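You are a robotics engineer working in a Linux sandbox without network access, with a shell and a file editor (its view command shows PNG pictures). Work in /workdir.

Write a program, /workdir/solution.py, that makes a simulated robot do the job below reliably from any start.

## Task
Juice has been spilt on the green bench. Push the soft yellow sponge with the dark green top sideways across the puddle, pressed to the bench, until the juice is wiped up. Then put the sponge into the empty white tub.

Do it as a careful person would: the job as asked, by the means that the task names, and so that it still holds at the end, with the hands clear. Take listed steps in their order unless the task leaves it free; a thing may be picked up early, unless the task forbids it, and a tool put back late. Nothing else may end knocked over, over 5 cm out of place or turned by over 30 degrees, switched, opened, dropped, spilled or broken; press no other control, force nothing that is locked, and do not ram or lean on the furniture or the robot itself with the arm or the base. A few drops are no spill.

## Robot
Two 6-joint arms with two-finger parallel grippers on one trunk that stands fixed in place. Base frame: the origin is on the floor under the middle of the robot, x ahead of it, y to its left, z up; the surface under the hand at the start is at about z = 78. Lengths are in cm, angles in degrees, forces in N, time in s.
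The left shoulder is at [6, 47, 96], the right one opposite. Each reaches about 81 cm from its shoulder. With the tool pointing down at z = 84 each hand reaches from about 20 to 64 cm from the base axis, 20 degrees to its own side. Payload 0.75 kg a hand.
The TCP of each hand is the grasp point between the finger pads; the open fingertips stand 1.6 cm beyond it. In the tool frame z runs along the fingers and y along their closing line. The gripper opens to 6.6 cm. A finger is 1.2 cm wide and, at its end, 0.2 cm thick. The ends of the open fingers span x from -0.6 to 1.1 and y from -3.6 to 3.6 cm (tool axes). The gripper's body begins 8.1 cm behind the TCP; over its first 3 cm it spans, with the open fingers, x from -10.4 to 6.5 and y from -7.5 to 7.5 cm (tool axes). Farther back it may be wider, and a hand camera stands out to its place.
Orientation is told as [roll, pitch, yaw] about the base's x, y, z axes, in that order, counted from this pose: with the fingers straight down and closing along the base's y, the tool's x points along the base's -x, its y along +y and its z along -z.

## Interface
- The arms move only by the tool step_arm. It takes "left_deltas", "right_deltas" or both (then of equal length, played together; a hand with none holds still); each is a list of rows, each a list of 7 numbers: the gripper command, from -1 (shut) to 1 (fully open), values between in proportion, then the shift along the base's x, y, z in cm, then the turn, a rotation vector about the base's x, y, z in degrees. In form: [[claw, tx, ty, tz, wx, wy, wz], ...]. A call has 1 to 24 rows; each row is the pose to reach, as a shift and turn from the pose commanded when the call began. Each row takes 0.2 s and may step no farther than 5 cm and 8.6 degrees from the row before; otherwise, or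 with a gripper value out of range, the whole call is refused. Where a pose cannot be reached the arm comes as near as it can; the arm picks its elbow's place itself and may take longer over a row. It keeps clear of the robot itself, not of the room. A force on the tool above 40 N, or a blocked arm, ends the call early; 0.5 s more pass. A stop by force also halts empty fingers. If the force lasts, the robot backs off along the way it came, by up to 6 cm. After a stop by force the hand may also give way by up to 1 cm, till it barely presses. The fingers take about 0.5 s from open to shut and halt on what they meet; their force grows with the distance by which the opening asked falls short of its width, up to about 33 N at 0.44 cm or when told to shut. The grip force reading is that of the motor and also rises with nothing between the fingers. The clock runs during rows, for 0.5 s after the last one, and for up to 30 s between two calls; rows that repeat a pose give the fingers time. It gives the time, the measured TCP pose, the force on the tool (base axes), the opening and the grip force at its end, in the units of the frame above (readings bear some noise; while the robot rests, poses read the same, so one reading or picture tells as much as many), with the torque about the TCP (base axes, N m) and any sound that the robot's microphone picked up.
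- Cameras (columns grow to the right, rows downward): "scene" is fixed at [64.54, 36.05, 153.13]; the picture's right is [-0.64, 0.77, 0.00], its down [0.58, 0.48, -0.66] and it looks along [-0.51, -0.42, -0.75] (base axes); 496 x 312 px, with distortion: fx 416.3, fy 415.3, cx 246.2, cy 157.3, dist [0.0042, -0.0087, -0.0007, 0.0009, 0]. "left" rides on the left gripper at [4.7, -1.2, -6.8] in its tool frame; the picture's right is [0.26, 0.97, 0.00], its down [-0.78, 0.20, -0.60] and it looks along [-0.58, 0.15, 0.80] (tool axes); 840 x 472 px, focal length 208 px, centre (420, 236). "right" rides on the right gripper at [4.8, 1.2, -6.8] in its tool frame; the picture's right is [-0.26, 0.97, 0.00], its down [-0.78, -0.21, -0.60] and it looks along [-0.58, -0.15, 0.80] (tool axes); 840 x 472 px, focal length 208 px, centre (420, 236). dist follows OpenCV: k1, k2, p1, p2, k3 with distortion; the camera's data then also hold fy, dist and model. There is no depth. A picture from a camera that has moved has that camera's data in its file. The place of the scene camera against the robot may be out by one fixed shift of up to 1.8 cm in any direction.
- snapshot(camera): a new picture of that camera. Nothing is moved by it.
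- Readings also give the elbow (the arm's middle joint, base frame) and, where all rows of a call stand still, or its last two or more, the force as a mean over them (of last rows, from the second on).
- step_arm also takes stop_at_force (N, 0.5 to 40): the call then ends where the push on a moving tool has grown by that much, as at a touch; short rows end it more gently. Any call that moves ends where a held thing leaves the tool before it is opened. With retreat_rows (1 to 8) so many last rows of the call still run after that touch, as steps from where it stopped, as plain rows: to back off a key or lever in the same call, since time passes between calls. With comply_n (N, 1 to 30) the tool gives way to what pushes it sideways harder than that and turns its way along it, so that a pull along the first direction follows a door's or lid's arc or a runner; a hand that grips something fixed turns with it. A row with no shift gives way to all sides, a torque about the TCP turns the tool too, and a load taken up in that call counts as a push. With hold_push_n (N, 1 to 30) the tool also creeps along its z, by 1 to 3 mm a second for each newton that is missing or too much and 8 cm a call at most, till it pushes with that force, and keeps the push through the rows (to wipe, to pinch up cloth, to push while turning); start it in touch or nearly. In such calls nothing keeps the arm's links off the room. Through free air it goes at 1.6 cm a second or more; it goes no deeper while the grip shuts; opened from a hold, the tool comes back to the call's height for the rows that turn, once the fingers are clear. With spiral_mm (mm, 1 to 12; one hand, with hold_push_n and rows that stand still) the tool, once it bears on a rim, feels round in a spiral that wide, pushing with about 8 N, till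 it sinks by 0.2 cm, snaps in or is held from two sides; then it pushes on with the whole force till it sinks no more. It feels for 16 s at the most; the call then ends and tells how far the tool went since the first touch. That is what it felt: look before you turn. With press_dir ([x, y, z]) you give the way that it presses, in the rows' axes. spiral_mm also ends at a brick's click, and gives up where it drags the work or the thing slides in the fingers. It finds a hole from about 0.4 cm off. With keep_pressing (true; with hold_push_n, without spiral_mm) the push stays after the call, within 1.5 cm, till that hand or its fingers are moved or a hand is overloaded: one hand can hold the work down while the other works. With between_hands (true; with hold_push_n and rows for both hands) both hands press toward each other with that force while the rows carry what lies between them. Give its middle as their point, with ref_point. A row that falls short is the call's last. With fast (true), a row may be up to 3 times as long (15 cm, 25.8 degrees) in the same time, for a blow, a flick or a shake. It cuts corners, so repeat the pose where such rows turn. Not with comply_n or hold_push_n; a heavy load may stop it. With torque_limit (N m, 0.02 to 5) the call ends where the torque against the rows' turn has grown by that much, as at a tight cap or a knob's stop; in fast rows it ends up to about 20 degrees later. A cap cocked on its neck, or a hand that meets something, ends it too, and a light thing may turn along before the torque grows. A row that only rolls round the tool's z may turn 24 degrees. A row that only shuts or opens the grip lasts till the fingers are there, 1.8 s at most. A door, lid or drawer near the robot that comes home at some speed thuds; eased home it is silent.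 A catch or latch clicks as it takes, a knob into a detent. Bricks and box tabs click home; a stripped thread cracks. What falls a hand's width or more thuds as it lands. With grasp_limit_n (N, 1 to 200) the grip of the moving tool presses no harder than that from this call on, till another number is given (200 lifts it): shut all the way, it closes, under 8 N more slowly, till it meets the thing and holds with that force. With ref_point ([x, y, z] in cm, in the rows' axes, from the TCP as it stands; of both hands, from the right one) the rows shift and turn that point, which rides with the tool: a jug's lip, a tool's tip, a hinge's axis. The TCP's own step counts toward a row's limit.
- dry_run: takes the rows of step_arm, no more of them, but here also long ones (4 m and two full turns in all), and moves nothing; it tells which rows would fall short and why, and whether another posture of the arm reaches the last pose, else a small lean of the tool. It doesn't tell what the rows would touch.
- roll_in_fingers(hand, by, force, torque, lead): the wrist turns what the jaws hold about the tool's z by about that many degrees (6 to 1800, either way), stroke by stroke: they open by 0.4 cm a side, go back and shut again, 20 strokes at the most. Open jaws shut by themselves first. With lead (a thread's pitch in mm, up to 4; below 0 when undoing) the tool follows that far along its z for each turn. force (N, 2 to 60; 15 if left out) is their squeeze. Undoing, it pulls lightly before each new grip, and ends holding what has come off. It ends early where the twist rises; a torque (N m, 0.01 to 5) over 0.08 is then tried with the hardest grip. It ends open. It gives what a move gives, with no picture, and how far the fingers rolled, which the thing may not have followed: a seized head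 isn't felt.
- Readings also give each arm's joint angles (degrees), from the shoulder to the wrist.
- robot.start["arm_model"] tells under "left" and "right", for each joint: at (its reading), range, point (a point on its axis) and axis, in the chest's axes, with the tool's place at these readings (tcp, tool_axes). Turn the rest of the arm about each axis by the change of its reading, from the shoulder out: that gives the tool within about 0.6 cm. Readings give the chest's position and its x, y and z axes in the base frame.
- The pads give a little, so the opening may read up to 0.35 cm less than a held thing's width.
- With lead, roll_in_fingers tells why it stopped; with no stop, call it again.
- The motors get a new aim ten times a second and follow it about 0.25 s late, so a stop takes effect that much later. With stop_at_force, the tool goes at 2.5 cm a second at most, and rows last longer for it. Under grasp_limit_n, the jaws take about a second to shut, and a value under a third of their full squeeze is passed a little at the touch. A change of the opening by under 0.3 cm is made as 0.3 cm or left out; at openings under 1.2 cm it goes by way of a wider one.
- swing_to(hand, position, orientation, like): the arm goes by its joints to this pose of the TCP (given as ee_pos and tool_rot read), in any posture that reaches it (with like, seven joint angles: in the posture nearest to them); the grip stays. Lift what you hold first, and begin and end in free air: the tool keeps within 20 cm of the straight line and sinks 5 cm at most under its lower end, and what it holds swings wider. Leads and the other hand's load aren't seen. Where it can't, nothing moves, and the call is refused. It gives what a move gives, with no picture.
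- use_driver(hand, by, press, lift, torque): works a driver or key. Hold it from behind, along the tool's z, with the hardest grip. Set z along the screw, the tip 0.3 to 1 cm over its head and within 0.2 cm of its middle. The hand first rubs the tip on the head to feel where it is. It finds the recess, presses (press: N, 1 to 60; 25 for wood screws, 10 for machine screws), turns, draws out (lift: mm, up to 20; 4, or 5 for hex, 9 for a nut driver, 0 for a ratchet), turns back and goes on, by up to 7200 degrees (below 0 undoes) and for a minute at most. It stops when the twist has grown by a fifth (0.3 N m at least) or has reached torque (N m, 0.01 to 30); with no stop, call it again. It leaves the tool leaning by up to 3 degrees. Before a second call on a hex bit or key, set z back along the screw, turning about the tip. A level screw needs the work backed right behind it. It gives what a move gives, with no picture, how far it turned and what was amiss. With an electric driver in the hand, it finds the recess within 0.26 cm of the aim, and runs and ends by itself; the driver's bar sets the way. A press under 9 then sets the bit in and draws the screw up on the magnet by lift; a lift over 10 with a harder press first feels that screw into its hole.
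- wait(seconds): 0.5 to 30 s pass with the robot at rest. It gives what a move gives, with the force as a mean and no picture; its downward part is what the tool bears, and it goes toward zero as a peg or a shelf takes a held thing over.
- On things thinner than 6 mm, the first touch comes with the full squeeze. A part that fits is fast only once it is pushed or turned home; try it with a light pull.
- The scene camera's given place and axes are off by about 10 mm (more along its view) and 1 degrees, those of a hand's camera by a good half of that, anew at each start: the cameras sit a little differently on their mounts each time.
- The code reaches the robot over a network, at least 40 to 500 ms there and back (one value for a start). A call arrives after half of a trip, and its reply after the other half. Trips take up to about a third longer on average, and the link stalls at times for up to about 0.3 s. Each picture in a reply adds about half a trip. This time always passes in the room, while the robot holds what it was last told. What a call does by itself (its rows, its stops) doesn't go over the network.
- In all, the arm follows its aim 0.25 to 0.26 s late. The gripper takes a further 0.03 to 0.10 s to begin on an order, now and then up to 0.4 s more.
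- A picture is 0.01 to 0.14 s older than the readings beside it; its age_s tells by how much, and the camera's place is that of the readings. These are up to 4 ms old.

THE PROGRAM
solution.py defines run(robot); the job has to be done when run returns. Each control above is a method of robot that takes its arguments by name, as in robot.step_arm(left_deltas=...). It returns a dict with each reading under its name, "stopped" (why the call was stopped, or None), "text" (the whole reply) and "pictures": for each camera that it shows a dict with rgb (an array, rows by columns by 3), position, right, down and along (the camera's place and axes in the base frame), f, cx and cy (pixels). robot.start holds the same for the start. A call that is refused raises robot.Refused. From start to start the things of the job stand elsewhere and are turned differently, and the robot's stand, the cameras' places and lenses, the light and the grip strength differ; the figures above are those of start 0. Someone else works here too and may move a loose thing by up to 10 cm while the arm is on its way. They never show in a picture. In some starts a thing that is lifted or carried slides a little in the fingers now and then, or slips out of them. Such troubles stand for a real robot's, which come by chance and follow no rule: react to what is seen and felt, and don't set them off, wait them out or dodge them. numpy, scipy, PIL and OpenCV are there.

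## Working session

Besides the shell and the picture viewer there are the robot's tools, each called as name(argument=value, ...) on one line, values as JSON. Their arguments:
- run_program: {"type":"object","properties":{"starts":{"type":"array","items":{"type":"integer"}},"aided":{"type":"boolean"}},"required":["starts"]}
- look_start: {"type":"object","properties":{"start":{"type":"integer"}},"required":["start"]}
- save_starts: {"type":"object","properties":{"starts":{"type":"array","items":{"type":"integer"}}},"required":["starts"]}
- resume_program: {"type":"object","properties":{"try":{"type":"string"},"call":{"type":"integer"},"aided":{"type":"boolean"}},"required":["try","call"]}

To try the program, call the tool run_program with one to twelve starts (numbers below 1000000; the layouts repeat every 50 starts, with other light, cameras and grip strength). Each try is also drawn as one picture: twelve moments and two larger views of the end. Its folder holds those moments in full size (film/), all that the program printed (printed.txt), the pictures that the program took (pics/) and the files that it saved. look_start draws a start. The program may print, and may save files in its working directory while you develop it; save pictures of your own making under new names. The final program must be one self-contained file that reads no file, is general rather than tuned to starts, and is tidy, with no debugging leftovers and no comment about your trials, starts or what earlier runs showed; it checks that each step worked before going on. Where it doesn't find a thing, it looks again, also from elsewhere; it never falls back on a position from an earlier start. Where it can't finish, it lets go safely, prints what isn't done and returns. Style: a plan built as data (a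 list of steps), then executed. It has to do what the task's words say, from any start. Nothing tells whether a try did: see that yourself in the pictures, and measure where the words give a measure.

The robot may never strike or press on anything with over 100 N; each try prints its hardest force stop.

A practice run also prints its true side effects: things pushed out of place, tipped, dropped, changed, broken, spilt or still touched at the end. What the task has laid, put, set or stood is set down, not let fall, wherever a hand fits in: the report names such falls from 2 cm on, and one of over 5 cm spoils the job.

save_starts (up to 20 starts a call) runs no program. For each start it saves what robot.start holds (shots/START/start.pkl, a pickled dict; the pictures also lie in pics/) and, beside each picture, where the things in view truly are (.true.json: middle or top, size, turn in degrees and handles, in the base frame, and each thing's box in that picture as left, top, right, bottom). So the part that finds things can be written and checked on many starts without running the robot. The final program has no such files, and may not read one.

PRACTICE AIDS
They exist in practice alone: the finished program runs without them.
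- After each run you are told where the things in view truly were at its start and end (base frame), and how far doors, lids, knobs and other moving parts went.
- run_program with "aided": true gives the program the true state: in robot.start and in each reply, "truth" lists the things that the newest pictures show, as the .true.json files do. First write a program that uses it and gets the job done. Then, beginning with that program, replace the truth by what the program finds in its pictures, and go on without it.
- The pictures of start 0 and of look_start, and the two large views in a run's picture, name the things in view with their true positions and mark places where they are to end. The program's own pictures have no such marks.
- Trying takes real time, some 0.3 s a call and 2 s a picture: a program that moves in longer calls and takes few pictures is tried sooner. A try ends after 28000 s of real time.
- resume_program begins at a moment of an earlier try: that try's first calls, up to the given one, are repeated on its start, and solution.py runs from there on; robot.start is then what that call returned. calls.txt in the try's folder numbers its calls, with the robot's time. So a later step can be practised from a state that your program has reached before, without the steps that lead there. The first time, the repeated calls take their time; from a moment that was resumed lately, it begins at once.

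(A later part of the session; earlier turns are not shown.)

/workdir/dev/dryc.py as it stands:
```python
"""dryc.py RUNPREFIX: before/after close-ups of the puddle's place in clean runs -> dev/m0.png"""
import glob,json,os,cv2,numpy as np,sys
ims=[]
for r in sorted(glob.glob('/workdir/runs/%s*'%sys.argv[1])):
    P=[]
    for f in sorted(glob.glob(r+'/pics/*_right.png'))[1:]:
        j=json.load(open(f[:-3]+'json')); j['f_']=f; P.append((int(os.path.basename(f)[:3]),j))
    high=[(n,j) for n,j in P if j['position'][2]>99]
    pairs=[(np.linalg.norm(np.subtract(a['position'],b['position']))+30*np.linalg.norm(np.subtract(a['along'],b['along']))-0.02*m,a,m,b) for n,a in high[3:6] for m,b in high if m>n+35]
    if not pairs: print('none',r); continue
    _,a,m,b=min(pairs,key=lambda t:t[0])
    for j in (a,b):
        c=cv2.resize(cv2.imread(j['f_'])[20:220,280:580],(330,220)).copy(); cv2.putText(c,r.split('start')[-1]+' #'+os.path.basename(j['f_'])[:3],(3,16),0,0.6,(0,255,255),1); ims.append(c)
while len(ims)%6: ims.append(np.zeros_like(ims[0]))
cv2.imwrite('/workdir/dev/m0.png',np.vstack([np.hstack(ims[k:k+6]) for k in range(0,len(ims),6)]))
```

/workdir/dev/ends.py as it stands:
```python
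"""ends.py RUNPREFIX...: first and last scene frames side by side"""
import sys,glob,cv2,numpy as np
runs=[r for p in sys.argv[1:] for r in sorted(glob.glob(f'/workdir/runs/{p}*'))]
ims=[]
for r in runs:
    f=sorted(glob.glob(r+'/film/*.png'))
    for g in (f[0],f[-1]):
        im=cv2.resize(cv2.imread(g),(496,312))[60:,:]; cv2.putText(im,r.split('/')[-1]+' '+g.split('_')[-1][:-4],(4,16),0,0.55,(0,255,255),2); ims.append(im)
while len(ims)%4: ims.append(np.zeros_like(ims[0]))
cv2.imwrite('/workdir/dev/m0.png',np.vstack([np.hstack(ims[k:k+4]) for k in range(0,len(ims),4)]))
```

```bash
cd /workdir && sed -n 800,1148p solution.py
```

```text
    def check_dry(self, hand):
        hand.travel(hand.pose_to_see(self.site))
        sponge, view = self.seen[SPONGE], hand.view()
        hidden = view.area(view.black | view.green, 0.0, np.linalg.norm(GRID - self.site, axis=-1) < 4)
        if hidden > 10:
            raise Trouble("the place of the puddle is hidden")
        patches = [patch for patch in view.juice()
                   if np.linalg.norm(patch.xy - self.site) < 12 and self.bench.room([patch.xy])[0] > -0.5
                   and SPONGE.distance(patch.xy, sponge.xy, sponge.yaw) > 2]
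        if sum(patch.area for patch in patches) > DROPS:
            self.juice = np.concatenate([patch.outline for patch in patches])
            self.bench.add_spill(self.juice)
            raise Trouble("some juice is left")

    # taking and leaving the sponge

    def check_held(self, hand):
        if not hand.holds:
            raise Trouble(f"the sponge is not in the {hand.side} hand")

    def hover_over_sponge(self, hand, leans):
        """Come close over the sponge and follow it until it lies still."""
        for _ in range(7):
            before, rise = self.seen[SPONGE], hand.rise
            poses = (hand.pose_along(before.xy, HOVER_Z, before.yaw, leans, spare) for spare in (2.5, 0.0))
            pose = next((pose for pose in poses if pose is not None), None)
            if pose is None:
                raise OutOfReach(f"the sponge is too far for the {hand.side} hand")
            hand.travel(pose, 0.7)
            seen = self.sight(hand, SPONGE)
            if not seen:
                break
            self.note(SPONGE, seen)
            if seen.whole and seen.agrees(before, 0.5, 4) and abs(seen.rise - rise) < 0.3:
                return make_pose(seen.xy, HOVER_Z, pose[3] + wrap(seen.yaw - pose[3], 180), pose[4])
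        raise Trouble("the sponge did not stay under the hand")

    def room_to_enter(self, hover, side):
        stages = ENTRY[1], (ENTRY[-1][0], GRIP_DEPTH, 0)
        return min(self.bench.room_for_hand(finger_beside(hover, side, *stage)) for stage in stages)

    def take_to_wipe(self, hand):
        """Take the sponge with the lean that the reach to the juice demands, so that it will lie flat there."""
        lean = self.lean_to_reach(hand, self.juice, hand.azimuth(self.juice.mean(0)))
        self.take_sponge(hand, GRIP_LEANS[GRIP_LEANS >= min(lean - 6, EASY_LEAN)])

    def take_sponge(self, hand, leans=GRIP_LEANS):
        """The sponge only just fits the jaws: one finger goes down beside it and nudges it under the other."""
        hover = self.hover_over_sponge(hand, leans)

        def merit(side):
            pose = finger_beside(hover, side, *ENTRY[0])
            stretch = side * np.sin(np.radians(hand.azimuth(pose) - pose[3]))
            return min(1.5, self.room_to_enter(hover, side)) + 9 * hand.reaches(pose) - 0.5 * stretch

        side = max((-1, 1), key=merit)
        stages = [finger_beside(hover, side, *stage) for stage in ENTRY]
        self.held_at = finger_beside(hover, side, ENTRY[-1][0], GRIP_DEPTH, 0)
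        hand.go(stages[0], 0.6)
        for stage in stages[1:]:
            hand.follow([stage], step=0.4)
        if self.misses_sponge(hand):
            raise Trouble("the fingers did not get round the sponge")
        hand.go(self.held_at, 0.4, step=0.5)
        self.held_at = hand.pose
        hand.set_opening(GRIP_OPENING)
        self.check_held(hand)
        hand.lift(self.held_at[2] + CARRY_LIFT)
        self.check_held(hand)

    def misses_sponge(self, hand):
        """Whether the sponge is seen to be tipped, or not to lie midway between the open fingers."""
        here = hand.pose
        seen = hand.view().outline(self.seen[SPONGE].shape, (shifted(here, GRIP_SETBACK)[:2], here[3]))
        return bool(seen) and (abs(seen.rise - hand.rise) > 0.75
                               or abs((seen.xy - here[:2]) @ heading(here[3] + 90)) > 0.65)

    def is_past_sponge(self, hand):
        view, here = hand.view(), hand.pose
        between = (np.abs((GRID - here[:2]) @ frame(here[3]).T) < [0.75, 2.0]).all(-1)
        return view.area(view.green, SPONGE.top, between) < 1.5

    def square_to_sponge(self, hand):
        """A sponge that lies askew jams between the open fingers. They turn to it while the bench holds it."""
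        z = hand.pose[2]
        for _ in range(4):
            here, seen = hand.pose, hand.view().find(SPONGE)
            skew = wrap(seen.yaw - here[3], 180) if seen else 0.0
            if not 7 < abs(skew) < 40:
                return
            hand.follow([make_pose(here[:2], z - 0.7, here[3] + skew, *here[4:])], step=0.6)

    def slide_off(self, hand, z, stages):
        """The sponge clings to fingers that rise beside it, so they leave it lengthwise. True if they are seen to."""
        start = hand.pose
        for back, raised in stages:
            hand.glide(at_height(shifted(start, -back), z + raised))
            if self.is_past_sponge(hand):
                return True
        return False

    def feel_for_sponge(self, hand):
        """Lift the open fingers and shut them. They stay shut if the sponge has come along."""
        if hand.opening < FULL_OPENING:
            hand.set_opening(FULL_OPENING)
        if hand.pose[2] < HOVER_Z - 0.5:
            hand.lift(HOVER_Z, step=0.8)
        hand.set_opening(GRIP_OPENING)
        if not hand.holds:
            hand.set_opening(FULL_OPENING)

    def let_go(self, hand, on_bench=False):
        hand.set_opening(FULL_OPENING)
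        z = hand.pose[2]
        if on_bench:
            self.square_to_sponge(hand)
        if z > HOVER_Z - 1.5 or not self.slide_off(hand, z, SLIDES_ON_BENCH if on_bench else SLIDES_IN_TUB):
            self.feel_for_sponge(hand)
        if hand.holds:
            raise Trouble(f"the sponge clings to the {hand.side} hand")
        hand.lift(max(z, HOVER_Z + 1), step=0.8)

    def carry_low(self, hand, pose):
        """Take the sponge over a pose on the bench, by a way on which it could not fall far."""
        here, tub = hand.pose, self.seen[TUB]
        at_tub = TUB.distance(here[:2], tub.xy, tub.yaw) < 0 or here[2] > self.held_at[2] + TUB.top
        start, goal = (hand.above(end, self.held_at[2] + (TUB_LIFT if at_tub else CARRY_LIFT)) for end in (here, pose))
        way = (start + goal) / 2
        way[:2] = self.bench.detour(start[:2], goal[:2])
        hand.go(goal, 1.0, step=2.0, via=[start, hand.above(way, way[2])])
        self.check_held(hand)

    def set_down(self, hand, pose):
        self.carry_low(hand, pose)
        hand.go(at_height(pose, self.held_at[2] + 0.1), 0.6, step=0.8)
        self.note(SPONGE, Sighting(SPONGE, shifted(pose, GRIP_SETBACK)[:2], pose[3], 0.0, hand.tilt, hand.rise))
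        self.let_go(hand, on_bench=True)

    def relay_merit(self, mine, theirs):
        """How good a place is for one hand to leave the sponge at and another to take it from."""
        leaving = min(self.bench.room_for_hand(shifted(mine, -back)) for back in (0, SLIDE_OFF))
        entering = max(self.room_to_enter(theirs, side) for side in (-1, 1))
        lying = self.bench.room_for_sponge(theirs[:2], theirs[3]) + 0.5
        hiding = max(0, 12 - np.linalg.norm(theirs[:2] - self.site)) if self.site is not None else 0
        crowding = sum(max(0, 2.5 - room) ** 2 for room in (leaving, entering, lying))
        return -0.4 * crowding - (theirs[4] / 14) ** 2 - 0.1 * (mine[4] - self.held_at[4]) - 0.3 * hiding

    def hand_over(self, hand, taker):
        """Set the sponge down beside the puddle's place, where the taker can get it upright and with room to spare."""
        spots = GRID[::3, ::3].reshape(-1, 2)
        spots = spots[(self.bench.room(spots) > 3) & (np.linalg.norm(spots - self.middle, axis=1) < 20)]
        options = []
        for yaw in range(0, 180, 15):
            for xy in spots[self.bench.room_for_sponge(spots, yaw) > 0]:
                mine = hand.pose_along(xy, self.held_at[2], yaw, self.held_at[4] + LEANS[:5:2], spare=2.0)
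                theirs = None if mine is None else taker.pose_along(xy, HOVER_Z, yaw, GRIP_LEANS[::2], spare=2.5)
                if theirs is not None:
                    mine = shifted(mine, -GRIP_SETBACK)
                    twist = abs(mine[3] - hand.azimuth(xy)) + abs(theirs[3] - taker.azimuth(xy))
                    options.append((self.relay_merit(mine, theirs) - 0.003 * twist, mine, theirs))
        if not options:
            raise Trouble("there is no free place that both hands reach")
        self.set_down(hand, max(options, key=lambda option: option[0])[1])

    # wiping

    @staticmethod
    def lean_to_reach(hand, points, yaw, least=0.0):
        """The smallest lean with which the hand gets the sponge to all these bench points."""
        farthest = points[np.linalg.norm(points - hand.shoulder[:2], axis=1).argmax()]
        pose = hand.pose_along(farthest, BENCH_Z + SPONGE.top - GRIP_DEPTH + FINGER_TIP, yaw, LEANS[LEANS >= least])
        return LEANS[-1] if pose is None else pose[4]

    def lanes(self, hand, yaw):
        """Lines of points across the juice, each with its lean: through the middle, then from far to near."""
        spread = self.juice @ frame(yaw).T
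        low, high = spread.min(0), spread.max(0)
        reach = max(1.0, (high[0] - low[0]) / 2 - 1.8)
        across = np.arange(low[1] - RUN_OUT, high[1] + RUN_OUT, CELL)
        least = self.held_at[4] - 1
        for offset in (0.0, *np.linspace(reach, -reach, 1 + int(np.ceil(reach / 2.5)))):
            lane = np.c_[np.full(len(across), (low[0] + high[0]) / 2 + offset - GRIP_SETBACK), across] @ frame(yaw)
            tipped = self.lean_to_reach(hand, lane, yaw, least) - self.held_at[4]
            lane += 0.1 * tipped * heading(yaw)         # a sponge that is tipped up bears on its near part
            yield lane, self.lean_to_reach(hand, lane, yaw, least)

    def wipe(self, hand):
        """Press the sponge on the bench beside the juice and push it across, to and fro."""
        yaw, z = hand.azimuth(self.juice.mean(0)), self.held_at[2]
        lanes = list(self.lanes(hand, yaw))
        lane, lean = lanes[0]
        self.watch_tub()
        ends = self.bench.free_stretch(lane, yaw, hand.opening)
        run_up = np.linalg.norm(ends - lane.mean(0), axis=1)
        start = make_pose(ends[int(run_up[1] > run_up[0] + 1)], z, yaw, lean)
        self.carry_low(hand, start)
        self.look(hand)
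        hand.go(start, 1.0, step=0.8)
        hand.send([np.zeros(6)] * 6, **PRESS)
        for lane, lean in lanes:
            self.watch_tub()
            here, ends = hand.pose, self.bench.free_stretch(lane, yaw, hand.opening)
            ends = sorted(ends, key=lambda end: np.linalg.norm(end - here[:2]))
            hand.scrub([make_pose(end, here[2], yaw, lean) for end in ends])
            self.check_held(hand)
        hand.lift(z + CARRY_LIFT)

    # putting away

    def share_out(self):
        """The right hand takes the sponge to the tub if it easily can, otherwise the left one."""
        self.watch_tub()
        tub = self.seen[TUB]
        easy = self.hands["right"].pose_along(tub.xy, TRAVEL_Z, tub.yaw, LEANS[:4], spare=2.5) is not None
        stowing, idle = ("right", "left") if easy else ("left", "right")
        self.roles.update(stowing=self.hands[stowing], idle=self.hands[idle])

    def over_tub(self, hand):
        """The pose in which the fingers are to open in the tub."""
        tub = self.seen[TUB]
        pose = hand.pose_along(tub.xy, TRAVEL_Z, tub.yaw, LEANS[LEANS > self.held_at[4] - 5])
        if pose is None:
            raise Trouble(f"the tub is too far for the {hand.side} hand")
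        return tip_pose(tub.xy, TIPS_IN_TUB, pose[3], pose[4])

    def put_in_tub(self, hand):
        """Hold the sponge over the tub until that is seen to stand still, then lower it in."""
        clear = self.held_at[2] + TUB_LIFT
        hand.lift(clear)
        vantage = 0
        for _ in range(12):
            along, across = TUB_VANTAGES[vantage % len(TUB_VANTAGES)]
            pose = self.over_tub(hand)
            pose = shifted(pose, along - 0.12 * pose[4], across * np.sign(hand.shoulder[1]))
            hand.go(hand.above(pose, clear), 1.0, step=2.0)
            self.check_held(hand)
            before, view = self.seen[TUB], hand.view()
            sightings = (view.outline(TUB, expected) for expected in (None, (before.xy, before.yaw)))
            seen = next((each for each in sightings if each and each.agrees(before, FARTHEST_MOVE)), None)
            if not seen:
                vantage += 1
                continue
            self.note(TUB, seen)
            if seen.agrees(before, 0.8, 6):
                break
            if not seen.agrees(before, 3, 20):
                vantage = 0
        else:
            raise Trouble("the tub was not seen to stand still")
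        pose = self.over_tub(hand)
        hand.go(at_height(pose, clear - 0.5), 0.5, step=1.0)
        hand.go(pose, 0.4, step=0.8)
        self.note(SPONGE, Sighting(SPONGE, pose[:2], pose[3], 0.0, hand.tilt, hand.rise))
        self.let_go(hand)

    def park(self, hand):
        """Wait to the side, abreast of the tub, so that the fingers do not hide it."""
        x = np.clip(self.seen[TUB].xy[0] - 1, 30, 42) if TUB in self.seen else self.middle[0]
        hand.travel(make_pose([x, 0.66 * hand.shoulder[1]], LOOK_Z + 4, 0), 2.5)

    def put_back(self, hand):
        """Set down what the hand holds, or what clings to its open fingers."""
        if not hand.holds:
            self.feel_for_sponge(hand)
        if hand.holds:
            self.set_down(hand, self.held_at)

    def free_hands(self):
        """Leave both hands open, empty and clear of the bench."""
        for hand in self.hands.values():
            for release in (self.put_back, self.put_back, self.put_back, self.let_go):
                try:
                    release(hand)
                    break
                except Trouble as trouble:
                    print(f"While freeing the {hand.side} hand, {trouble}.")


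# ---------------------------------------------------------------- the plan

@dataclass(frozen=True)
class Step:
    name: str
    action: object
    hands: tuple                # sides or roles
    again_from: str = None      # the step to go back to if this one fails, if not itself
    needed: object = None       # a test of whether there is anything to do


RETAKE, RESTOW = "find the sponge", "choose the hand for the tub"
PLAN = [
    Step("gauge the right hand on the sponge", Job.find_sponge, ("right",)),
    Step("clear the right hand", Job.park, ("right",)),
    Step("find the tub", Job.find_tub, ("left",)),
    Step("clear the left hand", Job.park, ("left",)),
    Step("look for free bench", Job.survey_middle, ("right",)),
    Step("find the juice", Job.find_juice, ("right",)),
    Step(RETAKE, Job.find_sponge, ("right",)),
    Step("take the sponge", Job.take_to_wipe, ("right",), RETAKE),
    Step("wipe the juice up", Job.wipe, ("right",), RETAKE),
    Step("see which hand is to take over", Job.share_out, (), RETAKE),
    Step("set the sponge down", Job.hand_over, ("right", "stowing"), RETAKE),
    Step("check that the bench is dry", Job.check_dry, ("right",), RETAKE),
    Step(RESTOW, Job.share_out, ()),
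    Step("clear the other hand", Job.park, ("idle",), RESTOW),
    Step("look into the tub", Job.look_into_tub, ("stowing",), RESTOW),
    Step("find the sponge again", Job.find_sponge, ("stowing",), RESTOW, Job.sponge_is_out),
    Step("take the sponge up", Job.take_sponge, ("stowing",), RESTOW, Job.sponge_is_out),
    Step("put the sponge into the tub", Job.put_in_tub, ("stowing",), RESTOW, Job.sponge_is_out),
    Step("check that the sponge is in the tub", Job.check_stowed, ("stowing",), RESTOW),
    Step("withdraw", Job.park, ("stowing",)),
]
SETBACKS = 10


def fetch_plan(side, again_from):
    """The other hand brings the sponge within reach of the hand on this side."""
    other = "left" if side == "right" else "right"
    return [
        Step("make way", Job.park, (side,), again_from),
        Step("find the sponge with the other hand", Job.find_sponge, (other,), again_from),
        Step("take the sponge with the other hand", Job.take_sponge, (other,), again_from),
        Step("bring the sponge within reach", Job.hand_over, (other, side), again_from),
        Step("make way again", Job.park, (other,), again_from),
    ]


def run(robot):
    job, steps, setbacks = Job(robot), list(PLAN), 0
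    while steps:
        step = steps[0]
        hands = [job.roles[role] for role in step.hands]
        try:
            if not step.needed or step.needed(job):
                step.action(job, *hands)
            steps.pop(0)
        except Trouble as trouble:
            print(f"Could not {step.name}: {trouble}.")
            job.free_hands()
            setbacks += 1
            if setbacks > SETBACKS:
                print("Giving up. Not done: " + "; ".join(each.name for each in steps) + ".")
                return
            again_from = step.again_from or step.name
            steps = PLAN[[each.name for each in PLAN].index(again_from):]
            if isinstance(trouble, OutOfReach):
                steps = fetch_plan(hands[0].side, again_from) + steps
    print("The juice is wiped up and the sponge is in the tub.")
```

```bash
cd /workdir && python3 dev/ends.py 061 && cp dev/m0.png dev/m_ends061.png && python3 dev/dryc.py 061 && cp dev/m0.png dev/m_dry061.png; for d in runs/061_*; do echo $d $(cat $d/printed.txt | tr '\n' ' '); done
```

```text
runs/061_start3000 The juice is wiped up and the sponge is in the tub.
runs/061_start3001 The juice is wiped up and the sponge is in the tub.
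runs/061_start3002 The juice is wiped up and the sponge is in the tub.
runs/061_start3003 The juice is wiped up and the sponge is in the tub.
runs/061_start3026 The juice is wiped up and the sponge is in the tub.
runs/061_start3038 The juice is wiped up and the sponge is in the tub.
runs/061_start3042 The juice is wiped up and the sponge is in the tub.
runs/061_start3043 The juice is wiped up and the sponge is in the tub.
runs/061_start3044 The juice is wiped up and the sponge is in the tub.
runs/061_start3046 The juice is wiped up and the sponge is in the tub.
runs/061_start3048 The juice is wiped up and the sponge is in the tub.
runs/061_start3049 The juice is wiped up and the sponge is in the tub.
```

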